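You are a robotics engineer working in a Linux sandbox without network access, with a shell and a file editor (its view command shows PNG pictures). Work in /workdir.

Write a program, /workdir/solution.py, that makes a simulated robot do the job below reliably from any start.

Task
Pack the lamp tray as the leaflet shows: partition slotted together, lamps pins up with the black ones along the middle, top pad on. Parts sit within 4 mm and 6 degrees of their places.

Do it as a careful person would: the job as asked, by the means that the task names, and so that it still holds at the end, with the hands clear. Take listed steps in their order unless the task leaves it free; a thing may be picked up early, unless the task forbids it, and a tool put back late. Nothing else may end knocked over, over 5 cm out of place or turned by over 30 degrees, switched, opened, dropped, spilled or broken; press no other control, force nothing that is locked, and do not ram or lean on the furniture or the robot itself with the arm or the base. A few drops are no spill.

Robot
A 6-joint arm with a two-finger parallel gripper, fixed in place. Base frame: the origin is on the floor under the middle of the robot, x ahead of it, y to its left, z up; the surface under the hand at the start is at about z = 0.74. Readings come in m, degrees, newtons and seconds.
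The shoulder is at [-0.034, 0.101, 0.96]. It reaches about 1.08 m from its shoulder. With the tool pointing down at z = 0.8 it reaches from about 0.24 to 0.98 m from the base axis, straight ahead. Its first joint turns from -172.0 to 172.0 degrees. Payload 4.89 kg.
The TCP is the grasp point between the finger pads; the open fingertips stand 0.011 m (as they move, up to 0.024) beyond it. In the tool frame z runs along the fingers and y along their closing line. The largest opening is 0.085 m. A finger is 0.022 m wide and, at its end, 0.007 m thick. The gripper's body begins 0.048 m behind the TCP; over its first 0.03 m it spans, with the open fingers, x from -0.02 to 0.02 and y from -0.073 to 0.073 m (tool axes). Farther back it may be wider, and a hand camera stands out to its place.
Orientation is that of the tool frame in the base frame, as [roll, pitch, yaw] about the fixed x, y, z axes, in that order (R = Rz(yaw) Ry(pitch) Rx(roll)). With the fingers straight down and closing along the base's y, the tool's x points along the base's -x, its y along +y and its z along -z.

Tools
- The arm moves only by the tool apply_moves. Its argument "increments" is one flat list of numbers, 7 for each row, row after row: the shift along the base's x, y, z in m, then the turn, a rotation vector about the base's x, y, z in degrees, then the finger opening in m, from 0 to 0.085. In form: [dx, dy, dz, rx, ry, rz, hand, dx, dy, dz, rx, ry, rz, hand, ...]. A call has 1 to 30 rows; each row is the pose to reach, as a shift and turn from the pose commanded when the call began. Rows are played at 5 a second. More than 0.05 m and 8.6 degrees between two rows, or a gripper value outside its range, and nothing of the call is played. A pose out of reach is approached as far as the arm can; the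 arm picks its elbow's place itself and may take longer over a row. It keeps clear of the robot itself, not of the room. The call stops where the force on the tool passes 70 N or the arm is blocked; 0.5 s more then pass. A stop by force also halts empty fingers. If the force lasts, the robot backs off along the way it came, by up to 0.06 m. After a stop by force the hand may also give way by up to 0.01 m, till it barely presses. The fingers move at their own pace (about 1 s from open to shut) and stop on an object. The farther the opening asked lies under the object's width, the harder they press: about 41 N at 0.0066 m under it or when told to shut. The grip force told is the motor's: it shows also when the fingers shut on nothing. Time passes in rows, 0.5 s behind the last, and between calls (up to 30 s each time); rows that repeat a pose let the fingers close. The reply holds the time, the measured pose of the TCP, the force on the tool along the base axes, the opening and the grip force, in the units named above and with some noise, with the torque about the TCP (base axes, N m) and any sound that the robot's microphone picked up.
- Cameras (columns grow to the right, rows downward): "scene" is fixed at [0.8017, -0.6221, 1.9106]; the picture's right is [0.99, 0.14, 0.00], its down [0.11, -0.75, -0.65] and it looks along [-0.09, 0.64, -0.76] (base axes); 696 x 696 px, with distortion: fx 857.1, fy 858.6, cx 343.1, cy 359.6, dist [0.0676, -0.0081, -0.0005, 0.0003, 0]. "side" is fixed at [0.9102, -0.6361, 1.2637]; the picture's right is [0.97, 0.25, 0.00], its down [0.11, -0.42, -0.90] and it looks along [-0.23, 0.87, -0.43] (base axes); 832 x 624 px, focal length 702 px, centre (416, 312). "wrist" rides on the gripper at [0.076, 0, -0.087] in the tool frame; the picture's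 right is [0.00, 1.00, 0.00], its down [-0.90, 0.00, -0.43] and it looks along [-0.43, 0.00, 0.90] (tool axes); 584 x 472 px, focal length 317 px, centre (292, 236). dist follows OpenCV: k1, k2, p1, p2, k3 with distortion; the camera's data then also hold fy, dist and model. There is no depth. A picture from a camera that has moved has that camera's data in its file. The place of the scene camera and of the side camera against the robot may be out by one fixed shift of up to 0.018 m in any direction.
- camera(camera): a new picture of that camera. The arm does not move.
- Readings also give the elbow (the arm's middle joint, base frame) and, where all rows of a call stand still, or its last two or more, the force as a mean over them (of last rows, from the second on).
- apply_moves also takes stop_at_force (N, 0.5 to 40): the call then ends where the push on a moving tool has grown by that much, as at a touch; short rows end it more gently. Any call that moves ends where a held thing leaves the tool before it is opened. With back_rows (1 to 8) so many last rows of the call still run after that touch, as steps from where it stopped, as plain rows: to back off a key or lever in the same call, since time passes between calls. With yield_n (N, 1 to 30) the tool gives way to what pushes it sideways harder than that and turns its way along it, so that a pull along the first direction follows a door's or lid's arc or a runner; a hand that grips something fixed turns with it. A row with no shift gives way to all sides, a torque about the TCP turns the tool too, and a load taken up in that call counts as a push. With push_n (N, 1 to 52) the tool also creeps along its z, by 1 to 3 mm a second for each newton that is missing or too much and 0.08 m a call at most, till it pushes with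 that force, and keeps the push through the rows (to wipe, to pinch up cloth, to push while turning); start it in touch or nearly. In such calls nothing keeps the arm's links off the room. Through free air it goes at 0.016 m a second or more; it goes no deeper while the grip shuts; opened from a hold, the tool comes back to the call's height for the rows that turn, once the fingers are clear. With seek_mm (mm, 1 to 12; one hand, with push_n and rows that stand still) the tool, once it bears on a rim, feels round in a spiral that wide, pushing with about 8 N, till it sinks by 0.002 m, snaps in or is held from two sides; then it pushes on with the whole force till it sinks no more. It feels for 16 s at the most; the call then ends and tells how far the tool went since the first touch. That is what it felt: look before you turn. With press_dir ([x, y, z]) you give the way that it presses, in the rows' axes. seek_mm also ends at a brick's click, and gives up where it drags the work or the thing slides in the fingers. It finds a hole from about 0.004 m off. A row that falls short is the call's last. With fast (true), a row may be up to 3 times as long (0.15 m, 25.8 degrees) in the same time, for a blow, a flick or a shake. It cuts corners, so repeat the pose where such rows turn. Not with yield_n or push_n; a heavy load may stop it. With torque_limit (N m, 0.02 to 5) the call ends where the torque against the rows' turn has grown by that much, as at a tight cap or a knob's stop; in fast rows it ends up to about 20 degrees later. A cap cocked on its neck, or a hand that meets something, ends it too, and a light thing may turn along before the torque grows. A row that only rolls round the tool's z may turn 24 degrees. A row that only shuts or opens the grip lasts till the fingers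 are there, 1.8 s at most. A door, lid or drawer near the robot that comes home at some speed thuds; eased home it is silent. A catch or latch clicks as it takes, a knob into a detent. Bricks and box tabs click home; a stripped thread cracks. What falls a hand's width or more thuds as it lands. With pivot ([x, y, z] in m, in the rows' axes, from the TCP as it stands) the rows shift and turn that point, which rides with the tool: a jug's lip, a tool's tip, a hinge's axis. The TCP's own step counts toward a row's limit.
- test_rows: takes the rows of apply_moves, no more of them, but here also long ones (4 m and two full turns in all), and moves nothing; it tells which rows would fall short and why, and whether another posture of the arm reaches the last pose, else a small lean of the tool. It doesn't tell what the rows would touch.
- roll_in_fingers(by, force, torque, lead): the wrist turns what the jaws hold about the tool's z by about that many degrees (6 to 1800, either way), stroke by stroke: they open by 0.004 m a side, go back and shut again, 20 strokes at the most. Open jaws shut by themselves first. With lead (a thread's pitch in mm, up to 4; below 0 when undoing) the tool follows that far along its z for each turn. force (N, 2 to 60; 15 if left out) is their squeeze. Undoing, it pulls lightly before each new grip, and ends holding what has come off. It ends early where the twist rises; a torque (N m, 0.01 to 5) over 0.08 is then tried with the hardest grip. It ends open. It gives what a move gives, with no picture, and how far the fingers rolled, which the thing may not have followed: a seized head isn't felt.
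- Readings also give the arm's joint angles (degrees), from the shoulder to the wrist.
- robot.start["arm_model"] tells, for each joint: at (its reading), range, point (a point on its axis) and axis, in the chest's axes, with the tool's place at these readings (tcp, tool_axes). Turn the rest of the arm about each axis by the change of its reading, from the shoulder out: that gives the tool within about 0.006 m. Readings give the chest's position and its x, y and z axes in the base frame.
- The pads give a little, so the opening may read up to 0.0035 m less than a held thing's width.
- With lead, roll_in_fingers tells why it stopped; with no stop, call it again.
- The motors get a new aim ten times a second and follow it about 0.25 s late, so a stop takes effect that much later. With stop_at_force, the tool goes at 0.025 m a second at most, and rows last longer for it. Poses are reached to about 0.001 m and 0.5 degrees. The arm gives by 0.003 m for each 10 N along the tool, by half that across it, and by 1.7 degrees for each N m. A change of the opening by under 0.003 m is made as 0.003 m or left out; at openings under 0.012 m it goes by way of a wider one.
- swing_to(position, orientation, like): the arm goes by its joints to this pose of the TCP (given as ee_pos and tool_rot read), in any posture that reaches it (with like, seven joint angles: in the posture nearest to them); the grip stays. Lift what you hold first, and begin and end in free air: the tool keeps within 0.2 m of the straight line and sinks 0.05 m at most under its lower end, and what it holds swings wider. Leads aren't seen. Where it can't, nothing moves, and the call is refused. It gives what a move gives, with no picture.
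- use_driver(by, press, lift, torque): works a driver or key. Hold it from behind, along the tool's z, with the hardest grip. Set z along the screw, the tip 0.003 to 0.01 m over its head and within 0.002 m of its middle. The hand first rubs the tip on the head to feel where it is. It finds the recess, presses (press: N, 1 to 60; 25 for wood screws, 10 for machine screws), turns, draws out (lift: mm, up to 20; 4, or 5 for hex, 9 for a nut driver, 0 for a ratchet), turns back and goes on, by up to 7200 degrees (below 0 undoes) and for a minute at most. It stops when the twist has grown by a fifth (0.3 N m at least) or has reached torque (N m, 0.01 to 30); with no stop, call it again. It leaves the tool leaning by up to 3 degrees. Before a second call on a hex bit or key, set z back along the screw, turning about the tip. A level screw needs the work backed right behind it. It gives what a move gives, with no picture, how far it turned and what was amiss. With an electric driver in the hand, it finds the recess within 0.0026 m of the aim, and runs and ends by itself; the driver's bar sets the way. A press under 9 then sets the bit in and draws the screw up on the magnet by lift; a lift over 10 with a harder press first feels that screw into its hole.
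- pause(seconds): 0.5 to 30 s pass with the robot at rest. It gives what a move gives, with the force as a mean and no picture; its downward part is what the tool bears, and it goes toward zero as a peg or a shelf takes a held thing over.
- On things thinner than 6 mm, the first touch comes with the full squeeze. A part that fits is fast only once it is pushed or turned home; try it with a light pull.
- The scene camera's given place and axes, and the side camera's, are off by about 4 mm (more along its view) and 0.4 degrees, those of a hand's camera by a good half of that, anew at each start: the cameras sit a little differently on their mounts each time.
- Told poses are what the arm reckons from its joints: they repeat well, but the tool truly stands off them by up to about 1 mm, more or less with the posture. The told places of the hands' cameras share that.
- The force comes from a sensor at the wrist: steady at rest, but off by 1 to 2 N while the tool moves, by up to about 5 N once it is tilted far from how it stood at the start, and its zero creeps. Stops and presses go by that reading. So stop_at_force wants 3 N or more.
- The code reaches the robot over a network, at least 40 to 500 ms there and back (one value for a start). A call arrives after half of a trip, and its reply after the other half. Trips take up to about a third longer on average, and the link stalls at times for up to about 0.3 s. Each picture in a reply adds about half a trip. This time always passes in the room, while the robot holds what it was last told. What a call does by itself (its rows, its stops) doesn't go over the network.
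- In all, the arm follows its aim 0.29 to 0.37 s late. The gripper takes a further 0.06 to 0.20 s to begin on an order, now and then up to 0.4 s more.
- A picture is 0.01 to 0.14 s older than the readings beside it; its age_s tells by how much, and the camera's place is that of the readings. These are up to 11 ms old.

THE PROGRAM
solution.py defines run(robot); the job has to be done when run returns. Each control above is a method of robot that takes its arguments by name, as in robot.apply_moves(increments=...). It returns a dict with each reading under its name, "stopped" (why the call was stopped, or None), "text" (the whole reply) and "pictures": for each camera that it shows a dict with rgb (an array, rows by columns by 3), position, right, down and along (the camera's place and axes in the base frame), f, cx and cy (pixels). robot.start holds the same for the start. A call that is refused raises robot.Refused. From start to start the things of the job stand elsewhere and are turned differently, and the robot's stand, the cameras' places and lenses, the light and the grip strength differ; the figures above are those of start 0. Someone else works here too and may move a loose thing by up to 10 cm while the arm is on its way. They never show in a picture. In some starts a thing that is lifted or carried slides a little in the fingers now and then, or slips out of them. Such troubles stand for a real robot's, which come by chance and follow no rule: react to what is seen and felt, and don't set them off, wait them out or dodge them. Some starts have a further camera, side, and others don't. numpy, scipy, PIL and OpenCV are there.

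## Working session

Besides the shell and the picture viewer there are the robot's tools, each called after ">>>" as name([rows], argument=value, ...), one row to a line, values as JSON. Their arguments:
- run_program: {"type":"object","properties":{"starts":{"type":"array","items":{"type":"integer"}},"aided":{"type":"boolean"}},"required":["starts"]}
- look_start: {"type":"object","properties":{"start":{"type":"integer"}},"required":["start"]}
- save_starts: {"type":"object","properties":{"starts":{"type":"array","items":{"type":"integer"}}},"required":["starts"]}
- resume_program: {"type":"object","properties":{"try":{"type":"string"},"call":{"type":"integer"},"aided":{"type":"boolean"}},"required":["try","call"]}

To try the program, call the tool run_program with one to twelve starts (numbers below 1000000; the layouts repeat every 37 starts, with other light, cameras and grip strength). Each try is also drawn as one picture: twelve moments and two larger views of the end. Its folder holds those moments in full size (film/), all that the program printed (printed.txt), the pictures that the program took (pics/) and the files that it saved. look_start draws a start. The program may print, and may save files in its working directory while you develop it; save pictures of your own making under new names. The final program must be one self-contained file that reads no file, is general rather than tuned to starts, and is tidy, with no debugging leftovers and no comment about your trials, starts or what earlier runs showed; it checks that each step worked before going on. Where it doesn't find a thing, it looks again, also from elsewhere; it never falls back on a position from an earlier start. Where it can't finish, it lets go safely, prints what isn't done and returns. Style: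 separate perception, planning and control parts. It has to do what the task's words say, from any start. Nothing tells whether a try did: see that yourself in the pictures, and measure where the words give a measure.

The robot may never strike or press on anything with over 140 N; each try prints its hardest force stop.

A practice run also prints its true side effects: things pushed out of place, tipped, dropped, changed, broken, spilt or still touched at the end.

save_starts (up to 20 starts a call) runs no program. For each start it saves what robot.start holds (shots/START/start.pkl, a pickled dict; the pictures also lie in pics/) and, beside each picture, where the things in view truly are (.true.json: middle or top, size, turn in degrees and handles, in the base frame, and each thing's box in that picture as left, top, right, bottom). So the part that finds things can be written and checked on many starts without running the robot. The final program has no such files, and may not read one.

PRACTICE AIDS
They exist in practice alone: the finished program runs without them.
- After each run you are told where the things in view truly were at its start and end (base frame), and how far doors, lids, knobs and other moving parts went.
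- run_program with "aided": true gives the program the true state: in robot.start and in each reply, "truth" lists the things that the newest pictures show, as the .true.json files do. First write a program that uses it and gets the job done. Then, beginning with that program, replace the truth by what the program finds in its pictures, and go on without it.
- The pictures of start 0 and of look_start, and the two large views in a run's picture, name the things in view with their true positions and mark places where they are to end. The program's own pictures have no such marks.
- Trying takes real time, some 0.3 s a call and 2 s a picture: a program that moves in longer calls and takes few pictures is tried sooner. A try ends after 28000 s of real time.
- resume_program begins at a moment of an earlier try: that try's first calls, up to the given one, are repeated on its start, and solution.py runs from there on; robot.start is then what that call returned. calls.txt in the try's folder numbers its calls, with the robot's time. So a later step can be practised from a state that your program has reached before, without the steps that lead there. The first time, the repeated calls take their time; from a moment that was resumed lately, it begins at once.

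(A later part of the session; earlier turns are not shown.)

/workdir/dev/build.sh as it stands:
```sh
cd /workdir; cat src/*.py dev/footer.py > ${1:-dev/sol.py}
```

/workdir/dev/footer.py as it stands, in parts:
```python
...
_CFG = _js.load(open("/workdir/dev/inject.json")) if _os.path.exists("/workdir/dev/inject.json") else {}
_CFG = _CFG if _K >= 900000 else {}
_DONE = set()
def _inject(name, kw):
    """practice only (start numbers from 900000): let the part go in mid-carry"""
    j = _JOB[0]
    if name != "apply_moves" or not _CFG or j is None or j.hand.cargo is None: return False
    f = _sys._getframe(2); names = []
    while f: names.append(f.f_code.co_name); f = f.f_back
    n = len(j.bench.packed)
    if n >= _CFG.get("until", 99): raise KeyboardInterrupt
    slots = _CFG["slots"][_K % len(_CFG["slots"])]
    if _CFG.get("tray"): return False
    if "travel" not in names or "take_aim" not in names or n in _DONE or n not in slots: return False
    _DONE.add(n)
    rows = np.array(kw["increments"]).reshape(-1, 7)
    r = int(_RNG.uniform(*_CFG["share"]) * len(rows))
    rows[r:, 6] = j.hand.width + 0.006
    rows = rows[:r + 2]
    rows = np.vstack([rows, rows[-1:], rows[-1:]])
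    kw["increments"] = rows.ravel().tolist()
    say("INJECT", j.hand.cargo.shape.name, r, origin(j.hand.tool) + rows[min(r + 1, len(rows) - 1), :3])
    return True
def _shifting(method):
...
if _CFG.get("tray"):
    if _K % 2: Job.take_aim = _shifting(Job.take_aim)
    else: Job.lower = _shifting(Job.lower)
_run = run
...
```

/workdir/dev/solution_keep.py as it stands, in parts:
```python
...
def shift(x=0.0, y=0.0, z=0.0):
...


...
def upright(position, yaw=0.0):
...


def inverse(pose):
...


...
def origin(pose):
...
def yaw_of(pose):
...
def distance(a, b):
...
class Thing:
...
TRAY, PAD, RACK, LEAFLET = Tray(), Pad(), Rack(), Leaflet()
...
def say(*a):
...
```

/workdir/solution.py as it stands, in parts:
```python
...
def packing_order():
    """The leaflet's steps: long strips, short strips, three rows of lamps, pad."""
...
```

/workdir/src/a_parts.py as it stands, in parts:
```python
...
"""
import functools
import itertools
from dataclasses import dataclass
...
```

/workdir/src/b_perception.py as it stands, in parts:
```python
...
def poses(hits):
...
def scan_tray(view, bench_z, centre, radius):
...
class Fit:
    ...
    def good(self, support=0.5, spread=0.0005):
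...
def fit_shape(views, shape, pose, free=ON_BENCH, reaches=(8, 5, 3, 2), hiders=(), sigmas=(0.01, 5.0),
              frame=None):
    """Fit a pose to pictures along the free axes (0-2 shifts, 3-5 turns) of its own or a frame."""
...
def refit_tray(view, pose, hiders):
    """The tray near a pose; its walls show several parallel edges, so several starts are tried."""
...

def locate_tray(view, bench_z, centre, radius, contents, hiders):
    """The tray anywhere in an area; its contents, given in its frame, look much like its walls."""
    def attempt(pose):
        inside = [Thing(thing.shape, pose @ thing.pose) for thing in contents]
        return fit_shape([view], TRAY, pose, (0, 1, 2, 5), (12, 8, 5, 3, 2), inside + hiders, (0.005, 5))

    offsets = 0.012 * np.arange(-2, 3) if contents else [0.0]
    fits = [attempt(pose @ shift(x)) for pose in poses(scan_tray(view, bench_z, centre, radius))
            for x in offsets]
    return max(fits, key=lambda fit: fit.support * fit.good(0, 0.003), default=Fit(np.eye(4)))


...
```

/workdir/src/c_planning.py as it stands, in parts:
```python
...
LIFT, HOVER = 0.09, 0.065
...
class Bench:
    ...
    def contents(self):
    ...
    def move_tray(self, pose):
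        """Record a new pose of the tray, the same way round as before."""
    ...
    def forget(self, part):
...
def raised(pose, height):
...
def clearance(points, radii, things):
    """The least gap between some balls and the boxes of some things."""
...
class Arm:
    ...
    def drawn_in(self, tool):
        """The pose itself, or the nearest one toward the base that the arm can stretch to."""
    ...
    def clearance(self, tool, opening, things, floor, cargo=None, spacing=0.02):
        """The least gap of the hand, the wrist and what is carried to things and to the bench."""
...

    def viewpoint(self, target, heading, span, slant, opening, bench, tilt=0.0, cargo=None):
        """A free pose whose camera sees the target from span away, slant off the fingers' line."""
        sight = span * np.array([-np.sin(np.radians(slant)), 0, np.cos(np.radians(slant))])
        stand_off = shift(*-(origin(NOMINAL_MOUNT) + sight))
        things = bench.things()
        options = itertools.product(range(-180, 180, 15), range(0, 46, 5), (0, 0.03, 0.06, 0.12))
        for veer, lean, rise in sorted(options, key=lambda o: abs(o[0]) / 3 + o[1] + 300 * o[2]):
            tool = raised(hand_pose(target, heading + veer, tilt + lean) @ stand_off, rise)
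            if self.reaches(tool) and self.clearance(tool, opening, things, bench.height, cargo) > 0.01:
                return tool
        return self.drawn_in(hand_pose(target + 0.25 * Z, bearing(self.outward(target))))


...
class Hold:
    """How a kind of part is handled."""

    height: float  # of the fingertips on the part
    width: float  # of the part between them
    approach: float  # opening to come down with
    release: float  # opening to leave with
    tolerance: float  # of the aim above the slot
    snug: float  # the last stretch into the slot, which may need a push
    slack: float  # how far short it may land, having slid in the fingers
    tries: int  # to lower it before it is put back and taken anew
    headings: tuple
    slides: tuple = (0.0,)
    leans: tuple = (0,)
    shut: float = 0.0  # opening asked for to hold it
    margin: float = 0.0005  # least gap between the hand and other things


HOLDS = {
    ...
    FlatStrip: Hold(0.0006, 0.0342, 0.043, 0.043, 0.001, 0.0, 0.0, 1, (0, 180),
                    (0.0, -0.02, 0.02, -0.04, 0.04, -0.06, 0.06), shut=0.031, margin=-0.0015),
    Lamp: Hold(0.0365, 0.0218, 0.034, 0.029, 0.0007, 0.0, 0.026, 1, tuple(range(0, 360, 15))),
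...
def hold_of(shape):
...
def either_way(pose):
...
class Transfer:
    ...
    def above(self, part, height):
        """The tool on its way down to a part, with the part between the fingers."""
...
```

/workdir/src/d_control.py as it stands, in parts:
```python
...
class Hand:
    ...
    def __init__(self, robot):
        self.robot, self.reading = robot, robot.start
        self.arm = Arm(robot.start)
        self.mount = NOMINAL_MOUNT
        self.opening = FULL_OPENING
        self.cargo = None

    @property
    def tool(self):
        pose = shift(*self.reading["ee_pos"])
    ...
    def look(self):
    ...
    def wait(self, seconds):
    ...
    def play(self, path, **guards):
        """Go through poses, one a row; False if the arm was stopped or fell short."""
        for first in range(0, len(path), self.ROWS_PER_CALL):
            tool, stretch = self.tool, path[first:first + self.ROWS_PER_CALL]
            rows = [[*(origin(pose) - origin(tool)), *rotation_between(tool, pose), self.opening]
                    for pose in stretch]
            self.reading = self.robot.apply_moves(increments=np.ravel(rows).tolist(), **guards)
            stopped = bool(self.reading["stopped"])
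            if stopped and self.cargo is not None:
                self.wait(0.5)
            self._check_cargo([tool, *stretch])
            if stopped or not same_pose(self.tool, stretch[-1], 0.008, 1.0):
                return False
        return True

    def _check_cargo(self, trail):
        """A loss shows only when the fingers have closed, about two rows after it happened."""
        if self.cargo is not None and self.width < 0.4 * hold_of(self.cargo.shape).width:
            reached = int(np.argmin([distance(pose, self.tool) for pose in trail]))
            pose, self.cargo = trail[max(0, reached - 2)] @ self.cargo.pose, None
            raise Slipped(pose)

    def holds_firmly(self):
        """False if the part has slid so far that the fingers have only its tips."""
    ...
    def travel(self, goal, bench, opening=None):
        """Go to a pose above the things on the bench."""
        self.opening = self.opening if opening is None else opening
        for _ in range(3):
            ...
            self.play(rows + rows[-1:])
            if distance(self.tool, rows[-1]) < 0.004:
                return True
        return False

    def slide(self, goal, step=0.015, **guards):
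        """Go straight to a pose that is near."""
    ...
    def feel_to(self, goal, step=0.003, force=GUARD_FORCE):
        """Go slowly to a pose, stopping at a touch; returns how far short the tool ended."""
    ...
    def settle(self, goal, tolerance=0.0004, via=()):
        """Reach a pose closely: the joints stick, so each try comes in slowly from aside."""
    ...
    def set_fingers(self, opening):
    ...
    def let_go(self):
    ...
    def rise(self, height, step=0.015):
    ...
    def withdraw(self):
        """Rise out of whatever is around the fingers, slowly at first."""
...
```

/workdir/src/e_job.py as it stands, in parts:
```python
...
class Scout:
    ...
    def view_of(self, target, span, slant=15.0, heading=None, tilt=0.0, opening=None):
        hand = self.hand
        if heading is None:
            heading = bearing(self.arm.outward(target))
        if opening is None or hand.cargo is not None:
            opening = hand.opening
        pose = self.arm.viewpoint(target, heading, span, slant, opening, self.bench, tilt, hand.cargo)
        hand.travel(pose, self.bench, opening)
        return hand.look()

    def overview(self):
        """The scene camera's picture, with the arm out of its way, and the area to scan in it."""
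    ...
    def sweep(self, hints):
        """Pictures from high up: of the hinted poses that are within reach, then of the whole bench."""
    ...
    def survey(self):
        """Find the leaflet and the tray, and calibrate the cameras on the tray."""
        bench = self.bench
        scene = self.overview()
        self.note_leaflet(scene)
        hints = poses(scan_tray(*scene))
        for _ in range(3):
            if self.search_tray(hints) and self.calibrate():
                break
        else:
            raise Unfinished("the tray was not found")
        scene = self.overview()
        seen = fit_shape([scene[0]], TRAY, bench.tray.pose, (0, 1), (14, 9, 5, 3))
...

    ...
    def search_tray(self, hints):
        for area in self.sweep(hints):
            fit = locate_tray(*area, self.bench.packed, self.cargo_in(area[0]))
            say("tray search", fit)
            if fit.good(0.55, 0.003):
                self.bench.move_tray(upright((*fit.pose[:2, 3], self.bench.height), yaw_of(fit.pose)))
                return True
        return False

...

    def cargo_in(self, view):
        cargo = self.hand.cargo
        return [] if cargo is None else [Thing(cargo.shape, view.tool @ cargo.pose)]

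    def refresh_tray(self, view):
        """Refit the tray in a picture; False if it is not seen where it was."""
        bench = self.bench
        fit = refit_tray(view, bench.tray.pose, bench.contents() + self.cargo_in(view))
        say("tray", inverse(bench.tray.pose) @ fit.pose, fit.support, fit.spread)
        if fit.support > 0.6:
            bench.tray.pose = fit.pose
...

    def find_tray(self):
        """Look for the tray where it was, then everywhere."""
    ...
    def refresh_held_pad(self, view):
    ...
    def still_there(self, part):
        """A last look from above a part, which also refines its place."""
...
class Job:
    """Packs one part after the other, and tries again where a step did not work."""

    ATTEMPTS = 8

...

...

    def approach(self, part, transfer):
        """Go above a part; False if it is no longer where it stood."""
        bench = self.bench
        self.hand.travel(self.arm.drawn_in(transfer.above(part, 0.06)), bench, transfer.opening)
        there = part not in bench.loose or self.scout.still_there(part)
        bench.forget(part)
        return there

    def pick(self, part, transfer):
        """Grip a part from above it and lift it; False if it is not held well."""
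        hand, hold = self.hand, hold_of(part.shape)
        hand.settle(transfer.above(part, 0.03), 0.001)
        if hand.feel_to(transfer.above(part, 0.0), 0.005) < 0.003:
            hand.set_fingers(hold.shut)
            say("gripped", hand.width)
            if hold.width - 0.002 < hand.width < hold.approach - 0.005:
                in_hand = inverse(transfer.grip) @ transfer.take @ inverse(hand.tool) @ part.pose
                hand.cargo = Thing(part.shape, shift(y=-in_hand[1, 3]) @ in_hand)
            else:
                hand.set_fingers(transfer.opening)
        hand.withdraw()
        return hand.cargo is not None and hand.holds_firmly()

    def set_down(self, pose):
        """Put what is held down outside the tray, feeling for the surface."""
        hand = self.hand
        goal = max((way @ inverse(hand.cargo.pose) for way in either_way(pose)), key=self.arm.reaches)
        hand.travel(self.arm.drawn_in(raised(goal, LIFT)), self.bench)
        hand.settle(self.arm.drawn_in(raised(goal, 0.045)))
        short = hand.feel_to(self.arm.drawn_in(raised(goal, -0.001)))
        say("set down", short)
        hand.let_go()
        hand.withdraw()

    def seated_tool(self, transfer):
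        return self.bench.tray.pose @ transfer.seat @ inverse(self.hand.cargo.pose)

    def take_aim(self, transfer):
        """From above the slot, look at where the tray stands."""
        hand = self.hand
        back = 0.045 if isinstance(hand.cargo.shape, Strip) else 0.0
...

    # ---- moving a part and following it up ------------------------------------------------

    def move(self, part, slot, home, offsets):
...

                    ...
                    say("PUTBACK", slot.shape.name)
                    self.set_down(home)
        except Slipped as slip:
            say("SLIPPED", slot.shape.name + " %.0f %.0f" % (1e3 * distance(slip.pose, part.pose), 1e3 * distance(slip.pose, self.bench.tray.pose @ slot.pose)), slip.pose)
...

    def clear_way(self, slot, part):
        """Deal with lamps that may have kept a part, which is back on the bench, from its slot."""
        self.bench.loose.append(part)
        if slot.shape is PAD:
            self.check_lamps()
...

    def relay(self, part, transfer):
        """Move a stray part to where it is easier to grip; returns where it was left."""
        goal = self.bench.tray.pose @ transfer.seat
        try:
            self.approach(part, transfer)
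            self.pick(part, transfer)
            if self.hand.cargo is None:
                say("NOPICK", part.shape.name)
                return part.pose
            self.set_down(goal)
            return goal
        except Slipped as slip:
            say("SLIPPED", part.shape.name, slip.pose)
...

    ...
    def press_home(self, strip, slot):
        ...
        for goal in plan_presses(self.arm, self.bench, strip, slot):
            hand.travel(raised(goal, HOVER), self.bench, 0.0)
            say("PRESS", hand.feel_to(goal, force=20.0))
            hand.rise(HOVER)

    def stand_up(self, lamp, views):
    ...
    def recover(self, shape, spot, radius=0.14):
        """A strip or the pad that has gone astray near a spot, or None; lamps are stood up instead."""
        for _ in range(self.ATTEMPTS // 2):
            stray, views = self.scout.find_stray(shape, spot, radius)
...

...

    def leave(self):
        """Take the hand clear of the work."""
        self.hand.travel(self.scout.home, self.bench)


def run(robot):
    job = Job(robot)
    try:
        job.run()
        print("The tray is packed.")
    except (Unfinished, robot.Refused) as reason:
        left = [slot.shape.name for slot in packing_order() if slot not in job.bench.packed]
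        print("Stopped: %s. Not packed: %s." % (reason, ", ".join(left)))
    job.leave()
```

```bash
cd /workdir && rm -rf dev/src_v3 && cp -r src dev/src_v3 && python3 - <<'E'
import re
def sub(path, old, new, count=1):
    s=open(path).read()
    assert s.count(old)>=1, (path, old)
    assert count!=1 or s.count(old)==1, (path, old, s.count(old))
    open(path,'w').write(s.replace(old,new))
D='src/d_control.py';J='src/e_job.py';C='src/c_planning.py';B='src/b_perception.py'
sub(D,"""        self.cargo = None

    @property
    def tool""","""        self.cargo, self.stopped = None, False

    @property
    def tool""")
sub(D,"""            stopped = bool(self.reading["stopped"])
            if stopped and self.cargo is not None:
                self.wait(0.5)
            self._check_cargo([tool, *stretch])
            if stopped or not same_pose""","""            self.stopped = bool(self.reading["stopped"])
            if self.cargo is not None:
                self._check_cargo([tool, *stretch])
            if self.stopped or not same_pose""")
sub(D,"""        if self.cargo is not None and self.width < 0.4 * hold_of(self.cargo.shape).width:
""","""        hold = hold_of(self.cargo.shape)
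        if self.stopped:
            self.wait(0.5)
        if self.width < 0.4 * hold.width + 0.6 * hold.shut:
""")
sub(D,'''        """Go to a pose above the things on the bench."""''','''        """Go to a pose above the things on the bench; False if the arm did not get there."""''')
sub(D,"""            if distance(self.tool, rows[-1]) < 0.004:
                return True
        return False
""","""            arrived = distance(self.tool, rows[-1]) < 0.004
            if arrived or self.stopped:
                break
        return arrived
""")
sub(C,"""    margin: float = 0.0005  # least gap between the hand and other things
""","""    margin: float = 0.0005  # least gap between the hand and other things
    sink: float = 0.0  # how much deeper the fingertips feel for what the part lies on
""")
sub(C,"shut=0.031, margin=-0.0015),","shut=0.031, margin=-0.0015, sink=0.0025),")
sub(B,'''def locate_tray(view, bench_z, centre, radius, contents, hiders):
    """The tray anywhere in an area; its contents, given in its frame, look much like its walls."""
    def attempt(pose):
        inside = [Thing(thing.shape, pose @ thing.pose) for thing in contents]
        return fit_shape([view], TRAY, pose, (0, 1, 2, 5), (12, 8, 5, 3, 2), inside + hiders, (0.005, 5))

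    offsets = 0.012 * np.arange(-2, 3) if contents else [0.0]
    fits = [attempt(pose @ shift(x)) for pose in poses(scan_tray(view, bench_z, centre, radius))
            for x in offsets]
''','''def locate_tray(view, bench_z, centre, radius, contents, seeds):
    """The tray anywhere in an area; its contents, given in its frame, look much like its walls."""
    def attempt(pose):
        inside = [Thing(thing.shape, pose @ thing.pose) for thing in contents]
        return fit_shape([view], TRAY, pose, (0, 1, 2, 5), (12, 8, 5, 3, 2), inside, (0.005, 5))

    offsets = 0.012 * np.arange(-2, 3) if contents else [0.0]
    seeds = [*seeds, *poses(scan_tray(view, bench_z, centre, radius))]
    fits = [attempt(pose @ shift(x)) for pose in seeds for x in offsets]
''')
sub(J,'''        for area in self.sweep(hints):
            fit = locate_tray(*area, self.bench.packed, self.cargo_in(area[0]))
            say("tray search", fit)
            if fit.good(0.55, 0.003):
                self.bench.move_tray(upright((*fit.pose[:2, 3], self.bench.height), yaw_of(fit.pose)))
                return True
''','''        bench = self.bench
        for area in self.sweep(hints):
            fit = locate_tray(*area, bench.packed, [bench.tray.pose] if bench.tray else [])
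            say("tray search", fit)
            if fit.good(0.55, 0.003):
                bench.move_tray(upright((*fit.pose[:2, 3], bench.height), yaw_of(fit.pose)))
                return True
''')
sub(J,'''    def cargo_in(self, view):
        cargo = self.hand.cargo
        return [] if cargo is None else [Thing(cargo.shape, view.tool @ cargo.pose)]

    def refresh_tray(self, view):
        """Refit the tray in a picture; False if it is not seen where it was."""
        bench = self.bench
        fit = refit_tray(view, bench.tray.pose, bench.contents() + self.cargo_in(view))
''','''    def refresh_tray(self, view):
        """Refit the tray in a picture; False if it is not seen where it was."""
        bench, cargo = self.bench, self.hand.cargo
        held = [Thing(cargo.shape, view.tool @ cargo.pose)] if cargo else []
        fit = refit_tray(view, bench.tray.pose, bench.contents() + held)
''')
sub(J,'''        for _ in range(3):
            view = self.view_of(origin(self.bench.tray.pose), 0.27, 8.0)
            if self.refresh_tray(view):
                return
            self.search_tray([self.bench.tray.pose] + poses(scan_tray(*self.overview())))
        raise''','''        bench, hints = self.bench, [self.bench.tray.pose]
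        for _ in range(3):
            if self.search_tray(hints):
                if self.refresh_tray(self.view_of(origin(bench.tray.pose), 0.27, 8.0)):
                    return
            hints = poses(scan_tray(*self.overview()))
        raise''')
sub(J,'''        if opening is None or hand.cargo is not None:
            opening = hand.opening
        pose = self.arm.viewpoint(target, heading, span, slant, opening, self.bench, tilt, hand.cargo)
''','''        if opening is None:
            opening = hand.opening
        pose = self.arm.viewpoint(target, heading, span, slant, opening, self.bench, tilt)
''')
sub(C,"def viewpoint(self, target, heading, span, slant, opening, bench, tilt=0.0, cargo=None):","def viewpoint(self, target, heading, span, slant, opening, bench, tilt=0.0):")
sub(C,"self.clearance(tool, opening, things, bench.height, cargo) > 0.01:\n                return tool","self.clearance(tool, opening, things, bench.height) > 0.01:\n                return tool")
sub(J,"ATTEMPTS = 8","ATTEMPTS = 12")
sub(J,"range(self.ATTEMPTS // 2)","range(self.ATTEMPTS // 3)")
s=open(J).read()
a=s.index("    def approach(self, part, transfer):");b=s.index("    # ---- moving a part and following it up")
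s=s[:a]+'''    def approach(self, part, transfer):
        """Go above a part; False if the hand did not get there or the part is no longer there."""
        bench = self.bench
        there = self.hand.travel(self.arm.drawn_in(transfer.above(part, 0.06)), bench, transfer.opening)
        if there and part in bench.loose:
            there = self.scout.still_there(part)
        bench.forget(part)
        return there

    def pick(self, part, transfer):
        """Grip a part from above it and lift it; False if it is not held well."""
        hand, hold = self.hand, hold_of(part.shape)
        hand.settle(transfer.above(part, 0.03), 0.001)
        if hand.feel_to(transfer.above(part, -hold.sink), 0.005) < 0.003 + hold.sink:
            hand.set_fingers(hold.shut)
            say("gripped", hand.width)
            if hold.width - 0.002 < hand.width < hold.approach - 0.005:
                in_hand = inverse(transfer.grip) @ transfer.take @ inverse(hand.tool) @ part.pose
                hand.cargo = Thing(part.shape, shift(y=-in_hand[1, 3]) @ in_hand)
            else:
                hand.set_fingers(transfer.opening)
        hand.withdraw()
        return hand.cargo is not None and hand.holds_firmly()

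    def set_down(self, pose):
        """Put what is held down outside the tray, feeling for the surface; returns where.

        A strip that lands askew is let drop between the fingers, which then set it upright.
        """
        hand, cargo = self.hand, self.hand.cargo
        goal = max((way @ inverse(cargo.pose) for way in either_way(pose)), key=self.arm.reaches)
        if hand.travel(self.arm.drawn_in(raised(goal, LIFT)), self.bench):
            hand.settle(self.arm.drawn_in(raised(goal, 0.045)))
        else:
            goal = raised(hand.tool, goal[2, 3] - hand.tool[2, 3])
            pose = goal @ cargo.pose
        goal = self.arm.drawn_in(raised(goal, -0.001))
        short = hand.feel_to(goal)
        say("set down", short)
        hand.let_go()
        if isinstance(cargo.shape, Strip) and short > 0.005:
            hand.feel_to(goal)
            hand.set_fingers(0.0)
            say("STEADY", hand.width)
            hand.set_fingers(hold_of(cargo.shape).release)
        hand.withdraw()
        return pose

    def seated_tool(self, transfer):
        return self.bench.tray.pose @ transfer.seat @ inverse(self.hand.cargo.pose)

    def take_aim(self, transfer):
        """From above the slot, look at where the tray stands; False if it is not there."""
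        hand = self.hand
        back = 0.045 if isinstance(hand.cargo.shape, Strip) else 0.0
        if not hand.travel(raised(self.seated_tool(transfer), LIFT) @ shift(back), self.bench):
            return False
        if hand.cargo.shape is not PAD:
            return self.scout.refresh_tray(hand.look())
        self.scout.refresh_held_pad(hand.look())
        hand.settle(raised(self.seated_tool(transfer), HOVER))
        hand.feel_to(raised(self.seated_tool(transfer), 0.012))
        view = hand.look()
        self.scout.refresh_held_pad(view)
        found = self.scout.refresh_tray(view)
        hand.slide(raised(self.seated_tool(transfer), HOVER))
        return found

    def lower(self, transfer, offset):
        """Lower the part into its slot; True if it went all the way."""
        hand, hold = self.hand, hold_of(self.hand.cargo.shape)
        seat = self.bench.tray.pose @ transfer.seat
        goal = shift(*seat[:3, :3] @ offset) @ self.seated_tool(transfer)
        if not hand.travel(raised(goal, LIFT), self.bench):
            return False
        hand.settle(raised(goal, HOVER), hold.tolerance)
        short = hand.feel_to(goal)
        say("lowered", short, hand.reading["force"], hand.reading["torque"])
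        if 0.007 < short < hold.snug:
            short = hand.feel_to(goal, force=15.0)
            say("pushed", short, hand.reading["force"], hand.reading["torque"])
        if short > 0.003:
            say("SHORT", round(short * 1000))
        if short < hold.slack:
            return True
        hand.slide(raised(goal, LIFT))
        return False

    def put(self, transfer, offsets):
        """Put what is held into its slot and let go; False if it is still held."""
        for _ in range(hold_of(self.hand.cargo.shape).tries):
            if not self.take_aim(transfer):
                say("LOSTTRAY")
                break
            if self.lower(transfer, next(offsets)):
                self.hand.let_go()
                self.hand.withdraw()
                return True
        return False

'''+s[b:]
open(J,'w').write(s)
sub(J,"""                    self.set_down(home)
""","""                    home = self.set_down(home)
""")
sub(J,'''        """Deal with lamps that may have kept a part, which is back on the bench, from its slot."""
        self.bench.loose.append(part)
''','''        """Look for what has kept a part, which is back on the bench, from its slot."""
        self.bench.loose.append(part)
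        self.scout.find_tray()
''')
sub(J,'''        goal = self.bench.tray.pose @ transfer.seat
        try:
            self.approach(part, transfer)
            self.pick(part, transfer)
            if self.hand.cargo is None:
                say("NOPICK", part.shape.name)
                return part.pose
            self.set_down(goal)
            return goal
''','''        try:
            if self.approach(part, transfer):
                self.pick(part, transfer)
            if self.hand.cargo is None:
                say("NOPICK", part.shape.name)
                return part.pose
            return self.set_down(self.bench.tray.pose @ transfer.seat)
''')
sub(J,'''            hand.travel(raised(goal, HOVER), self.bench, 0.0)
            say("PRESS", hand.feel_to(goal, force=20.0))
            hand.rise(HOVER)
''','''            if hand.travel(raised(goal, HOVER), self.bench, 0.0):
                hand.feel_to(goal, force=20.0)
                say("PRESS", distance(hand.tool, goal))
                hand.rise(HOVER)
''')
E
grep -n "cargo_in" src/*.py dev/*.py
```

```text
dev/sol.py:1669:            fit = locate_tray(*area, self.bench.packed, self.cargo_in(area[0]))
dev/sol.py:1692:    def cargo_in(self, view):
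dev/sol.py:1699:        fit = refit_tray(view, bench.tray.pose, bench.contents() + self.cargo_in(view))
dev/solution_keep.py:1661:            fit = locate_tray(*area, self.bench.packed, self.cargo_in(area[0]))
dev/solution_keep.py:1684:    def cargo_in(self, view):
dev/solution_keep.py:1691:        fit = refit_tray(view, bench.tray.pose, bench.contents() + self.cargo_in(view))
```

```bash
cd /workdir && python3 - <<'E'
import glob,re,numpy as np
res={}
for d in sorted(glob.glob('runs/01[078]_*')):
    L=[l for l in open(d+'/printed.txt') if not l.startswith('PIC')]
    for i,l in enumerate(L):
        if l.startswith('    lowered'):
            j=i-1
            while not L[j].startswith('    tray ['): j-=1
            kind='pad' if 'in hand' in L[j-1] else None
            k=i
            while k<len(L) and not L[k].startswith('    packed'): k+=1
            if k==len(L): continue
            kind=kind or ('strip' if 'strip' in L[k] else 'lamp')
            res.setdefault((d[5:8],kind),[]).append(float(L[j].split(']')[1].split()[0]))
for k,v in res.items(): print(k,len(v),np.round(np.sort(v)[:8],2),np.round(np.median(v),2))
E
```

```text
('010', 'strip') 60 [0.84 0.85 0.88 0.89 0.89 0.89 0.9  0.9 ] 0.98
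('010', 'lamp') 148 [0.75 0.83 0.86 0.87 0.88 0.88 0.89 0.9 ] 0.99
('010', 'pad') 21 [0.   0.   0.   0.   0.   0.72 0.74 0.83] 0.9
('017', 'strip') 30 [0.93 0.93 0.94 0.94 0.94 0.95 0.96 0.96] 0.98
('017', 'lamp') 59 [0.76 0.79 0.81 0.82 0.84 0.88 0.89 0.9 ] 0.99
('017', 'pad') 3 [1. 1. 1.] 1.0
('018', 'strip') 60 [0.84 0.88 0.91 0.93 0.93 0.94 0.94 0.94] 0.99
('018', 'lamp') 145 [0.74 0.76 0.77 0.78 0.81 0.82 0.83 0.87] 0.99
('018', 'pad') 12 [0.69 0.74 0.77 0.82 0.91 0.95 1.   1.  ] 0.97
```

```bash
cd /workdir && python3 - <<'E'
J='src/e_job.py'
s=open(J).read()
a=s.index("    def take_aim(self, transfer):");b=s.index("    def lower(self, transfer, offset):")
s=s[:a]+'''    def take_aim(self, transfer):
        """From above the slot, look at where the tray stands; False if it is not there."""
        hand = self.hand
        back = shift(0.045 if isinstance(hand.cargo.shape, Strip) else 0.0)
        return any(hand.travel(raised(self.seated_tool(transfer), height) @ back, self.bench)
                   and self.scout.refresh_tray(hand.look()) for height in (LIFT, LIFT + 0.06))

    def take_aim_with_pad(self, transfer):
        """Look at how the pad is held, and at what it leaves in sight of the tray."""
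        hand = self.hand
        if not hand.travel(raised(self.seated_tool(transfer), LIFT), self.bench):
            return False
        self.scout.refresh_held_pad(hand.look())
        hand.settle(raised(self.seated_tool(transfer), HOVER))
        hand.feel_to(raised(self.seated_tool(transfer), 0.012))
        view = hand.look()
        self.scout.refresh_held_pad(view)
        self.scout.refresh_tray(view)
        hand.slide(raised(self.seated_tool(transfer), HOVER))
        return True

'''+s[b:]
old='''        for _ in range(hold_of(self.hand.cargo.shape).tries):
            if not self.take_aim(transfer):
'''
new='''        shape = self.hand.cargo.shape
        take_aim = self.take_aim_with_pad if shape is PAD else self.take_aim
        for _ in range(hold_of(shape).tries):
            if not take_aim(transfer):
'''
assert old in s
s=s.replace(old,new)
old=s[s.index("    def leave(self):"):]
new='''    def leave(self):
        """Let go of what is still held and take the hand clear of the work."""
        hand = self.hand
        if hand.cargo is not None:
            with contextlib.suppress(Slipped):
                hand.feel_to(raised(hand.tool, self.bench.height - (hand.tool @ hand.cargo.pose)[2, 3]))
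                hand.let_go()
            hand.withdraw()
        hand.travel(self.scout.home, self.bench)


def run(robot):
    job = Job(robot)
    try:
        job.run()
        print("The tray is packed.")
    except (Unfinished, robot.Refused) as reason:
        left = [slot.shape.name for slot in packing_order() if slot not in job.bench.packed]
        print("Stopped: %s. Not packed: %s." % (reason, ", ".join(left)))
    try:
        job.leave()
    except robot.Refused as reason:
        print("The hand is not back at its start: %s." % reason)
'''
s=s.replace(old,new)
open(J,'w').write(s)
A='src/a_parts.py'
s=open(A).read().replace("import functools\n","import contextlib\nimport functools\n");open(A,'w').write(s)
F='dev/footer.py'
s=open(F).read()
s=s.replace('''"take_aim" not in names or''','''not {"take_aim", "take_aim_with_pad"} & set(names) or''')
s=s.replace('''    if _K % 2: Job.take_aim = _shifting(Job.take_aim)
''','''    if _K % 2: Job.put = _shifting(Job.put)
''')
s=s.replace('''_CFG = _CFG if _K >= 900000 else {}''','''_CFG = _CFG.get(str(_K // 100), {})''')
open(F,'w').write(s)
E
cat > dev/inject.json <<'E'
{"9001": {"tray":true,"slots": [[0,3,7,17],[1,4,12,17],[2,9,15]]},
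 "9002": {"slots": [[0,2,4],[1,3]], "share":[0.0,0.6], "until":5},
 "9003": {"slots": [[5,8,11,14,16],[6,9,12,15,17],[7,10,13,16]], "share":[0.1,0.85]}}
E
sed -n '/^def _inject/,/^def _shifting/p' dev/footer.py; bash dev/build.sh solution.py; python3 -m pyflakes solution.py 2>/dev/null | head; python3 -c "import ast;ast.parse(open('solution.py').read())"
```

```text
def _inject(name, kw):
    """practice only (start numbers from 900000): let the part go in mid-carry"""
    j = _JOB[0]
    if name != "apply_moves" or not _CFG or j is None or j.hand.cargo is None: return False
    f = _sys._getframe(2); names = []
    while f: names.append(f.f_code.co_name); f = f.f_back
    n = len(j.bench.packed)
    if n >= _CFG.get("until", 99): raise KeyboardInterrupt
    slots = _CFG["slots"][_K % len(_CFG["slots"])]
    if _CFG.get("tray"): return False
    if "travel" not in names or not {"take_aim", "take_aim_with_pad"} & set(names) or n in _DONE or n not in slots: return False
    _DONE.add(n)
    rows = np.array(kw["increments"]).reshape(-1, 7)
    r = int(_RNG.uniform(*_CFG["share"]) * len(rows))
    rows[r:, 6] = j.hand.width + 0.006
    rows = rows[:r + 2]
    rows = np.vstack([rows, rows[-1:], rows[-1:]])
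    kw["increments"] = rows.ravel().tolist()
    say("INJECT", j.hand.cargo.shape.name, r, origin(j.hand.tool) + rows[min(r + 1, len(rows) - 1), :3])
    return True
def _shifting(method):
```

>>> run_program(starts=[900200,900201,900202,900203,900204,900205,900206,900207,900100,900101,900102,900103], aided=true)

```text
start 900200: the program ran to its end; ended at 734 s after 269 calls; force stops 0; side effects: lt lamp10 is still touched; picture: runs/021_start900200/film.png
truly, at the start (base frame, m): lamp tray middle [0.761, 0.063, 0.764], turned -46.0 degrees; long partition strip middle [0.9, -0.198, 0.766], turned -33.0 degrees; long partition strip middle [0.918, -0.17, 0.766], turned -33.0 degrees; short partition strip middle [0.845, -0.284, 0.766], turned -33.0 degrees; short partition strip middle [0.863, -0.255, 0.766], turned -33.0 degrees; short partition strip middle [0.881, -0.227, 0.766], turned -33.0 degrees; white spot lamp middle [0.495, 0.225, 0.769], turned 38.0 degrees; white spot lamp middle [0.378, 0.146, 0.769], turned -86.0 degrees; white spot lamp middle [0.496, 0.088, 0.769], turned -158.0 degrees; white spot lamp middle [0.568, 0.174, 0.769], turned -73.0 degrees; black spot lamp middle [0.623, -0.046, 0.769], turned -150.0 degrees; black spot lamp middle [0.696, 0.299, 0.769], turned -60.0 degrees; black spot lamp middle [0.719, 0.412, 0.769], turned 134.0 degrees; black spot lamp middle [0.634, 0.365, 0.769], turned 131.0 degrees; white spot lamp middle [0.447, 0.305, 0.769], turned 17.0 degrees; white spot lamp middle [0.616, 0.249, 0.769], turned -12.0 degrees
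truly, at the end (base frame, m): lamp tray middle [0.761, 0.063, 0.764], turned -45.0 degrees; long partition strip middle [0.74, 0.043, 0.762], turned -45.0 degrees; long partition strip middle [0.781, 0.084, 0.762], turned -45.0 degrees; short partition strip middle [0.801, 0.023, 0.762], turned 45.0 degrees; short partition strip middle [0.72, 0.103, 0.762], turned 45.0 degrees; short partition strip middle [0.76, 0.064, 0.762], turned 45.0 degrees; white spot lamp middle [0.495, 0.225, 0.769], turned 38.0 degrees; white spot lamp middle [0.378, 0.146, 0.769], turned -86.0 degrees; white spot lamp middle [0.496, 0.088, 0.769], turned -158.0 degrees; white spot lamp middle [0.568, 0.174, 0.769], turned -73.0 degrees; black spot lamp middle [0.623, -0.046, 0.769], turned -150.0 degrees; black spot lamp middle [0.696, 0.299, 0.769], turned -60.0 degrees; black spot lamp middle [0.719, 0.412, 0.769], turned 134.0 degrees; black spot lamp middle [0.634, 0.365, 0.769], turned 131.0 degrees; white spot lamp middle [0.447, 0.305, 0.769], turned 17.0 degrees; white spot lamp middle [0.616, 0.249, 0.769], turned -12.0 degrees
                                                                                                                                                                                                                                                                                                                                                                                                                                                                                                                                                                                                                                                                                                                                                                                                                                                                                                                                                                                                                                                                                                                                                                                                                                                                                                             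                                                                                                                                                                                                                                                                                                                                                                                                                                                                                                                                                                                                                                                                                                                                                                                                                                         
SUMMARY packed 5 events ['INJECT long strip', 'SLIPPED long strip 90 301', 'REGRIP long strip', 'INJECT short strip', 'SLIPPED short strip 213 154', 'REGRIP short strip', 'SCOOP short strip', 'STEADY 0.0029', 'REGRIP short strip', 'INJECT short strip', 'SLIPPED short strip 108 267', 'REGRIP short strip', 'SCOOP short strip', 'STEADY 0.0029', 'REGRIP short strip', 'PUTBACK white lamp']
cpu 117.06536514000001 calls 271 pics 67

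start 900201: the program ran to its end; ended at 468 s after 208 calls; force stops 0; side effects: lt lamp8 is still touched; picture: runs/021_start900201/film.png
truly, at the start (base frame, m): lamp tray middle [0.796, 0.039, 0.764], turned -46.0 degrees; long partition strip middle [0.908, -0.213, 0.766], turned -46.0 degrees; long partition strip middle [0.932, -0.189, 0.766], turned -46.0 degrees; short partition strip middle [0.835, -0.284, 0.766], turned -46.0 degrees; short partition strip middle [0.859, -0.26, 0.766], turned -46.0 degrees; short partition strip middle [0.884, -0.237, 0.766], turned -46.0 degrees; white spot lamp middle [0.547, 0.021, 0.769], turned 0.0 degrees; white spot lamp middle [0.393, 0.098, 0.769], turned 120.0 degrees; white spot lamp middle [0.751, -0.18, 0.769], turned -167.0 degrees; white spot lamp middle [0.723, 0.238, 0.769], turned -113.0 degrees; black spot lamp middle [0.515, 0.108, 0.769], turned -160.0 degrees; black spot lamp middle [0.46, 0.23, 0.769], turned 5.0 degrees; black spot lamp middle [0.625, 0.119, 0.769], turned 43.0 degrees; black spot lamp middle [0.642, 0.453, 0.769], turned 78.0 degrees; white spot lamp middle [0.672, -0.049, 0.769], turned -72.0 degrees; white spot lamp middle [0.568, 0.26, 0.769], turned 173.0 degrees
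truly, at the end (base frame, m): lamp tray middle [0.795, 0.039, 0.764], turned -47.0 degrees; long partition strip middle [0.775, 0.019, 0.762], turned -47.0 degrees; long partition strip middle [0.816, 0.058, 0.762], turned -47.0 degrees; short partition strip middle [0.834, -0.003, 0.762], turned 43.0 degrees; short partition strip middle [0.757, 0.08, 0.762], turned 43.0 degrees; short partition strip middle [0.795, 0.039, 0.762], turned 43.0 degrees; white spot lamp middle [0.547, 0.021, 0.769], turned 0.0 degrees; white spot lamp middle [0.393, 0.098, 0.769], turned 120.0 degrees; white spot lamp middle [0.751, -0.18, 0.769], turned -167.0 degrees; white spot lamp middle [0.723, 0.238, 0.769], turned -113.0 degrees; black spot lamp middle [0.515, 0.108, 0.769], turned -160.0 degrees; black spot lamp middle [0.46, 0.23, 0.769], turned 5.0 degrees; black spot lamp middle [0.625, 0.119, 0.769], turned 43.0 degrees; black spot lamp middle [0.642, 0.453, 0.769], turned 78.0 degrees; white spot lamp middle [0.672, -0.049, 0.769], turned -72.0 degrees; white spot lamp middle [0.568, 0.26, 0.769], turned 173.0 degrees
                                                                                                                                                                                                                                                                                                                                                                                                                                                                                                                                                                                                                                                                                                                                                                                                                                                                                                                                                                                                                                                                                                                                                                                                                                                                                                                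                                                                                                                                                                                                                                                                                                                                                                                                                                                                                                                                                                                                                                                                                                                                                                                                                                                                                                                                                                                              
SUMMARY packed 5 events ['INJECT long strip', 'SLIPPED long strip 155 169', 'REGRIP long strip', 'INJECT short strip', 'SLIPPED short strip 172 230', 'REGRIP short strip', 'SCOOP short strip', 'REGRIP short strip', 'PUTBACK white lamp']
cpu 69.14731215200001 calls 210 pics 53

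start 900202: the program ran to its end; ended at 473 s after 202 calls; force stops 0; side effects: lt lamp0 is still touched; picture: runs/021_start900202/film.png
truly, at the start (base frame, m): lamp tray middle [0.825, 0.231, 0.764], turned -45.0 degrees; long partition strip middle [0.938, -0.034, 0.766], turned -41.0 degrees; long partition strip middle [0.96, -0.008, 0.766], turned -41.0 degrees; short partition strip middle [0.871, -0.111, 0.766], turned -41.0 degrees; short partition strip middle [0.893, -0.085, 0.766], turned -41.0 degrees; short partition strip middle [0.915, -0.06, 0.766], turned -41.0 degrees; white spot lamp middle [0.715, 0.114, 0.769], turned 81.0 degrees; white spot lamp middle [0.439, 0.35, 0.769], turned -180.0 degrees; white spot lamp middle [0.653, 0.312, 0.769], turned -45.0 degrees; white spot lamp middle [0.622, 0.425, 0.769], turned -82.0 degrees; black spot lamp middle [0.555, 0.225, 0.769], turned 92.0 degrees; black spot lamp middle [0.504, 0.425, 0.769], turned 10.0 degrees; black spot lamp middle [0.621, 0.16, 0.769], turned 137.0 degrees; black spot lamp middle [0.776, 0.599, 0.769], turned -123.0 degrees; white spot lamp middle [0.567, 0.348, 0.769], turned 155.0 degrees; white spot lamp middle [0.566, 0.49, 0.769], turned -166.0 degrees
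truly, at the end (base frame, m): lamp tray middle [0.825, 0.231, 0.764], turned -45.0 degrees; long partition strip middle [0.804, 0.211, 0.762], turned -45.0 degrees; long partition strip middle [0.845, 0.251, 0.762], turned -45.0 degrees; short partition strip middle [0.865, 0.191, 0.762], turned 45.0 degrees; short partition strip middle [0.785, 0.271, 0.762], turned 45.0 degrees; short partition strip middle [0.825, 0.231, 0.762], turned 45.0 degrees; white spot lamp middle [0.715, 0.114, 0.769], turned 81.0 degrees; white spot lamp middle [0.439, 0.35, 0.769], turned -180.0 degrees; white spot lamp middle [0.653, 0.312, 0.769], turned -45.0 degrees; white spot lamp middle [0.622, 0.425, 0.769], turned -82.0 degrees; black spot lamp middle [0.555, 0.225, 0.769], turned 92.0 degrees; black spot lamp middle [0.504, 0.425, 0.769], turned 10.0 degrees; black spot lamp middle [0.621, 0.16, 0.769], turned 137.0 degrees; black spot lamp middle [0.776, 0.599, 0.769], turned -123.0 degrees; white spot lamp middle [0.567, 0.348, 0.769], turned 155.0 degrees; white spot lamp middle [0.566, 0.49, 0.769], turned -166.0 degrees
                                                                                                                                                                                                                                                                                                                                                                                                                                                                                                                                                                                                                                                                                                                                                                                                                                                                                                                                                                                                                                                                                                                                                                                                                                                                                                              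                                                                                                                                                                                                                                                                                                                                                                                                                                                                                                                                                                                                                                                                                                                                                                                                                                                                                                                                                                 
SUMMARY packed 5 events ['INJECT long strip', 'SLIPPED long strip 102 253', 'REGRIP long strip', 'INJECT short strip', 'SLIPPED short strip 153 203', 'REGRIP short strip', 'INJECT short strip', 'SLIPPED short strip 95 286', 'REGRIP short strip', 'PUTBACK white lamp']
cpu 65.35428626699999 calls 204 pics 52

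start 900203: the program ran to its end; ended at 1257 s after 395 calls; force stops 0; side effects: none; picture: runs/021_start900203/film.png
truly, at the start (base frame, m): lamp tray middle [0.785, 0.194, 0.764], turned 137.0 degrees; long partition strip middle [0.859, -0.166, 0.766], turned -48.0 degrees; long partition strip middle [0.884, -0.143, 0.766], turned -48.0 degrees; short partition strip middle [0.784, -0.235, 0.766], turned -48.0 degrees; short partition strip middle [0.809, -0.212, 0.766], turned -48.0 degrees; short partition strip middle [0.834, -0.189, 0.766], turned -48.0 degrees; white spot lamp middle [0.693, -0.062, 0.769], turned 117.0 degrees; white spot lamp middle [0.452, 0.266, 0.769], turned -94.0 degrees; white spot lamp middle [0.379, 0.195, 0.769], turned 76.0 degrees; white spot lamp middle [0.557, 0.325, 0.769], turned -52.0 degrees; black spot lamp middle [0.575, 0.02, 0.769], turned 36.0 degrees; black spot lamp middle [0.47, 0.11, 0.769], turned -180.0 degrees; black spot lamp middle [0.577, 0.211, 0.769], turned -40.0 degrees; black spot lamp middle [0.652, 0.471, 0.769], turned 94.0 degrees; white spot lamp middle [0.645, 0.106, 0.769], turned 133.0 degrees; white spot lamp middle [0.439, 0.402, 0.769], turned 142.0 degrees
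truly, at the end (base frame, m): lamp tray middle [0.785, 0.193, 0.764], turned 137.0 degrees; long partition strip middle [0.8, 0.001, 0.758], turned -45.0 degrees; long partition strip middle [0.804, 0.214, 0.762], turned -43.0 degrees; short partition strip middle [0.784, -0.235, 0.766], turned -48.0 degrees; short partition strip middle [0.809, -0.212, 0.766], turned -48.0 degrees; short partition strip middle [0.834, -0.189, 0.766], turned -48.0 degrees; white spot lamp middle [0.693, -0.062, 0.769], turned 117.0 degrees; white spot lamp middle [0.452, 0.266, 0.769], turned -94.0 degrees; white spot lamp middle [0.379, 0.195, 0.769], turned 76.0 degrees; white spot lamp middle [0.557, 0.325, 0.769], turned -52.0 degrees; black spot lamp middle [0.575, 0.02, 0.769], turned 36.0 degrees; black spot lamp middle [0.47, 0.11, 0.769], turned -180.0 degrees; black spot lamp middle [0.577, 0.211, 0.769], turned -40.0 degrees; black spot lamp middle [0.652, 0.471, 0.769], turned 94.0 degrees; white spot lamp middle [0.645, 0.106, 0.769], turned 133.0 degrees; white spot lamp middle [0.439, 0.402, 0.769], turned 142.0 degrees
                                                                                                                                                                                                                                                                                                                                                                                                                                                                                                                                                                                                                                                                                                                                                                                                                                                                                                                                                                                                                                                                                                                                                                                                                                                                                                           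                                                                                                                                                                                                                                                                                                                                                                                                                                                                                                                                                                                                                                                                                                                                                                                                                                                                                                                                                                                                                                                                                                                                                  
SUMMARY packed 1 events ['INJECT long strip', 'SLIPPED long strip 187 208', 'SEARCH long strip']
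cpu 474.869331379 calls 395 pics 153

start 900204: the program ran to its end; ended at 110 s after 46 calls; force stops 0; side effects: none; picture: runs/021_start900204/film.png
truly, at the start (base frame, m): lamp tray middle [0.77, 0.23, 0.764], turned 39.0 degrees; long partition strip middle [0.869, -0.024, 0.766], turned -46.0 degrees; long partition strip middle [0.893, 0.0, 0.766], turned -46.0 degrees; short partition strip middle [0.795, -0.094, 0.766], turned -46.0 degrees; short partition strip middle [0.82, -0.071, 0.766], turned -46.0 degrees; short partition strip middle [0.844, -0.047, 0.766], turned -46.0 degrees; white spot lamp middle [0.495, 0.195, 0.769], turned -15.0 degrees; white spot lamp middle [0.329, 0.327, 0.769], turned -143.0 degrees; white spot lamp middle [0.556, 0.297, 0.769], turned -137.0 degrees; white spot lamp middle [0.607, 0.465, 0.769], turned -73.0 degrees; black spot lamp middle [0.485, 0.369, 0.769], turned 117.0 degrees; black spot lamp middle [0.377, 0.393, 0.769], turned 163.0 degrees; black spot lamp middle [0.627, 0.35, 0.769], turned 52.0 degrees; black spot lamp middle [0.693, 0.624, 0.769], turned -113.0 degrees; white spot lamp middle [0.661, 0.052, 0.769], turned -30.0 degrees; white spot lamp middle [0.479, 0.469, 0.769], turned -135.0 degrees
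truly, at the end (base frame, m): lamp tray middle [0.77, 0.23, 0.764], turned 39.0 degrees; long partition strip middle [0.869, -0.024, 0.766], turned -46.0 degrees; long partition strip middle [0.911, 0.03, 0.741], turned -46.0 degrees; short partition strip middle [0.795, -0.094, 0.766], turned -46.0 degrees; short partition strip middle [0.82, -0.071, 0.766], turned -46.0 degrees; short partition strip middle [0.844, -0.047, 0.766], turned -46.0 degrees; white spot lamp middle [0.495, 0.195, 0.769], turned -15.0 degrees; white spot lamp middle [0.329, 0.327, 0.769], turned -143.0 degrees; white spot lamp middle [0.556, 0.297, 0.769], turned -137.0 degrees; white spot lamp middle [0.607, 0.465, 0.769], turned -73.0 degrees; black spot lamp middle [0.485, 0.369, 0.769], turned 117.0 degrees; black spot lamp middle [0.377, 0.393, 0.769], turned 163.0 degrees; black spot lamp middle [0.627, 0.35, 0.769], turned 52.0 degrees; black spot lamp middle [0.693, 0.624, 0.769], turned -113.0 degrees; white spot lamp middle [0.661, 0.052, 0.769], turned -30.0 degrees; white spot lamp middle [0.479, 0.469, 0.769], turned -135.0 degrees
                                                                                                                                                                                                                                                                                                                                                                                                                                                                                                                                                                                                                                                                                                                                                                                                                                                                                                                                                                                                                                                                                                                                                                                                                                                                                                       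                                                                                                                                                                                                                                                                                                                                                                                                                                                                                                                                                                                                                                                                                                                                                                                                                                                                                                                                                                                                                                                                                                                                                          
SUMMARY packed 0 events ['INJECT long strip', 'SLIPPED long strip 89 244', 'REGRIP long strip']
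cpu 29.920011166 calls 46 pics 20

start 900205: the program ran to its end; ended at 855 s after 304 calls; force stops 0; side effects: lt lamp10 is still touched; picture: runs/021_start900205/film.png
truly, at the start (base frame, m): lamp tray middle [0.737, 0.235, 0.764], turned -139.0 degrees; long partition strip middle [0.82, -0.035, 0.766], turned -69.0 degrees; long partition strip middle [0.852, -0.022, 0.766], turned -69.0 degrees; short partition strip middle [0.725, -0.071, 0.766], turned -69.0 degrees; short partition strip middle [0.756, -0.059, 0.766], turned -69.0 degrees; short partition strip middle [0.788, -0.047, 0.766], turned -69.0 degrees; white spot lamp middle [0.433, 0.238, 0.769], turned 34.0 degrees; white spot lamp middle [0.309, 0.312, 0.769], turned -121.0 degrees; white spot lamp middle [0.616, 0.014, 0.769], turned -27.0 degrees; white spot lamp middle [0.448, 0.43, 0.769], turned -166.0 degrees; black spot lamp middle [0.56, 0.091, 0.769], turned 6.0 degrees; black spot lamp middle [0.352, 0.386, 0.769], turned -143.0 degrees; black spot lamp middle [0.595, 0.307, 0.769], turned 63.0 degrees; black spot lamp middle [0.53, 0.484, 0.769], turned 80.0 degrees; white spot lamp middle [0.601, 0.536, 0.769], turned -114.0 degrees; white spot lamp middle [0.456, 0.145, 0.769], turned 126.0 degrees
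truly, at the end (base frame, m): lamp tray middle [0.737, 0.235, 0.764], turned -139.0 degrees; long partition strip middle [0.719, 0.257, 0.762], turned -139.0 degrees; long partition strip middle [0.756, 0.214, 0.762], turned 41.0 degrees; short partition strip middle [0.695, 0.198, 0.762], turned -49.0 degrees; short partition strip middle [0.78, 0.273, 0.762], turned -49.0 degrees; short partition strip middle [0.737, 0.235, 0.762], turned -49.0 degrees; white spot lamp middle [0.433, 0.238, 0.769], turned 34.0 degrees; white spot lamp middle [0.309, 0.312, 0.769], turned -121.0 degrees; white spot lamp middle [0.616, 0.014, 0.769], turned -27.0 degrees; white spot lamp middle [0.448, 0.43, 0.769], turned -166.0 degrees; black spot lamp middle [0.56, 0.091, 0.769], turned 6.0 degrees; black spot lamp middle [0.352, 0.386, 0.769], turned -143.0 degrees; black spot lamp middle [0.528, 0.356, 0.769], turned 62.0 degrees; black spot lamp middle [0.53, 0.484, 0.769], turned 80.0 degrees; white spot lamp middle [0.601, 0.536, 0.769], turned -114.0 degrees; white spot lamp middle [0.456, 0.145, 0.769], turned 126.0 degrees
                                                                                                                                                                                                                                                                                                                                                                                                                                                                                                                                                                                                                                                                                                                                                                                                                                                                                                                                                                                                                                                                                                                                                                                                                                                                                                            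                                                                                                                                                                                                                                                                                                                                                                                                                                                                                                                                                                                                                                                                                                                                                                                                                                          
SUMMARY packed 5 events ['INJECT long strip', 'SLIPPED long strip 184 177', 'REGRIP long strip', 'PROP long strip', 'REGRIP long strip', 'SCOOP long strip', 'STEADY 0.0027', 'REGRIP long strip', 'INJECT short strip', 'SLIPPED short strip 242 143', 'REGRIP short strip', 'PROP short strip', 'REGRIP short strip', 'SCOOP short strip', 'STEADY 0.0027', 'REGRIP short strip', 'PUTBACK white lamp']
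cpu 136.23944362 calls 306 pics 72

start 900206: the program ran to its end; ended at 981 s after 359 calls; force stops 0; side effects: lt lamp8 is still touched; picture: runs/021_start900206/film.png
truly, at the start (base frame, m): lamp tray middle [0.747, 0.223, 0.764], turned -71.0 degrees; long partition strip middle [0.853, -0.087, 0.766], turned -44.0 degrees; long partition strip middle [0.877, -0.062, 0.766], turned -44.0 degrees; short partition strip middle [0.782, -0.16, 0.766], turned -44.0 degrees; short partition strip middle [0.806, -0.135, 0.766], turned -44.0 degrees; short partition strip middle [0.83, -0.111, 0.766], turned -44.0 degrees; white spot lamp middle [0.696, -0.041, 0.769], turned -143.0 degrees; white spot lamp middle [0.361, 0.373, 0.769], turned 174.0 degrees; white spot lamp middle [0.521, 0.199, 0.769], turned 32.0 degrees; white spot lamp middle [0.527, 0.312, 0.769], turned 154.0 degrees; black spot lamp middle [0.427, 0.266, 0.769], turned -114.0 degrees; black spot lamp middle [0.502, 0.097, 0.769], turned 164.0 degrees; black spot lamp middle [0.72, 0.502, 0.769], turned -144.0 degrees; black spot lamp middle [0.508, 0.445, 0.769], turned 113.0 degrees; white spot lamp middle [0.66, 0.06, 0.769], turned -136.0 degrees; white spot lamp middle [0.393, 0.465, 0.769], turned -179.0 degrees
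truly, at the end (base frame, m): lamp tray middle [0.75, 0.221, 0.764], turned -71.0 degrees; long partition strip middle [0.722, 0.211, 0.762], turned -70.0 degrees; long partition strip middle [0.776, 0.231, 0.762], turned 109.0 degrees; short partition strip middle [0.768, 0.167, 0.762], turned 20.0 degrees; short partition strip middle [0.73, 0.275, 0.762], turned 20.0 degrees; short partition strip middle [0.749, 0.221, 0.762], turned 20.0 degrees; white spot lamp middle [0.696, -0.041, 0.769], turned -143.0 degrees; white spot lamp middle [0.361, 0.373, 0.769], turned 174.0 degrees; white spot lamp middle [0.521, 0.199, 0.769], turned 32.0 degrees; white spot lamp middle [0.527, 0.312, 0.769], turned 154.0 degrees; black spot lamp middle [0.427, 0.266, 0.769], turned -114.0 degrees; black spot lamp middle [0.502, 0.097, 0.769], turned 164.0 degrees; black spot lamp middle [0.72, 0.502, 0.769], turned -144.0 degrees; black spot lamp middle [0.508, 0.445, 0.769], turned 113.0 degrees; white spot lamp middle [0.619, 0.103, 0.77], turned -141.0 degrees; white spot lamp middle [0.393, 0.465, 0.769], turned -179.0 degrees
                                                                                                                                                                                                                                                                                                                                                                                                                                                                                                                                                                                                                                                                                                                                                                                                                                                                                                                                                                                                                                                                                                                                                                                                                                                                                                          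                                                                                                                                                                                                                                                                                                                                                                                                                                                                                                                                                                                                                                                                                                                        
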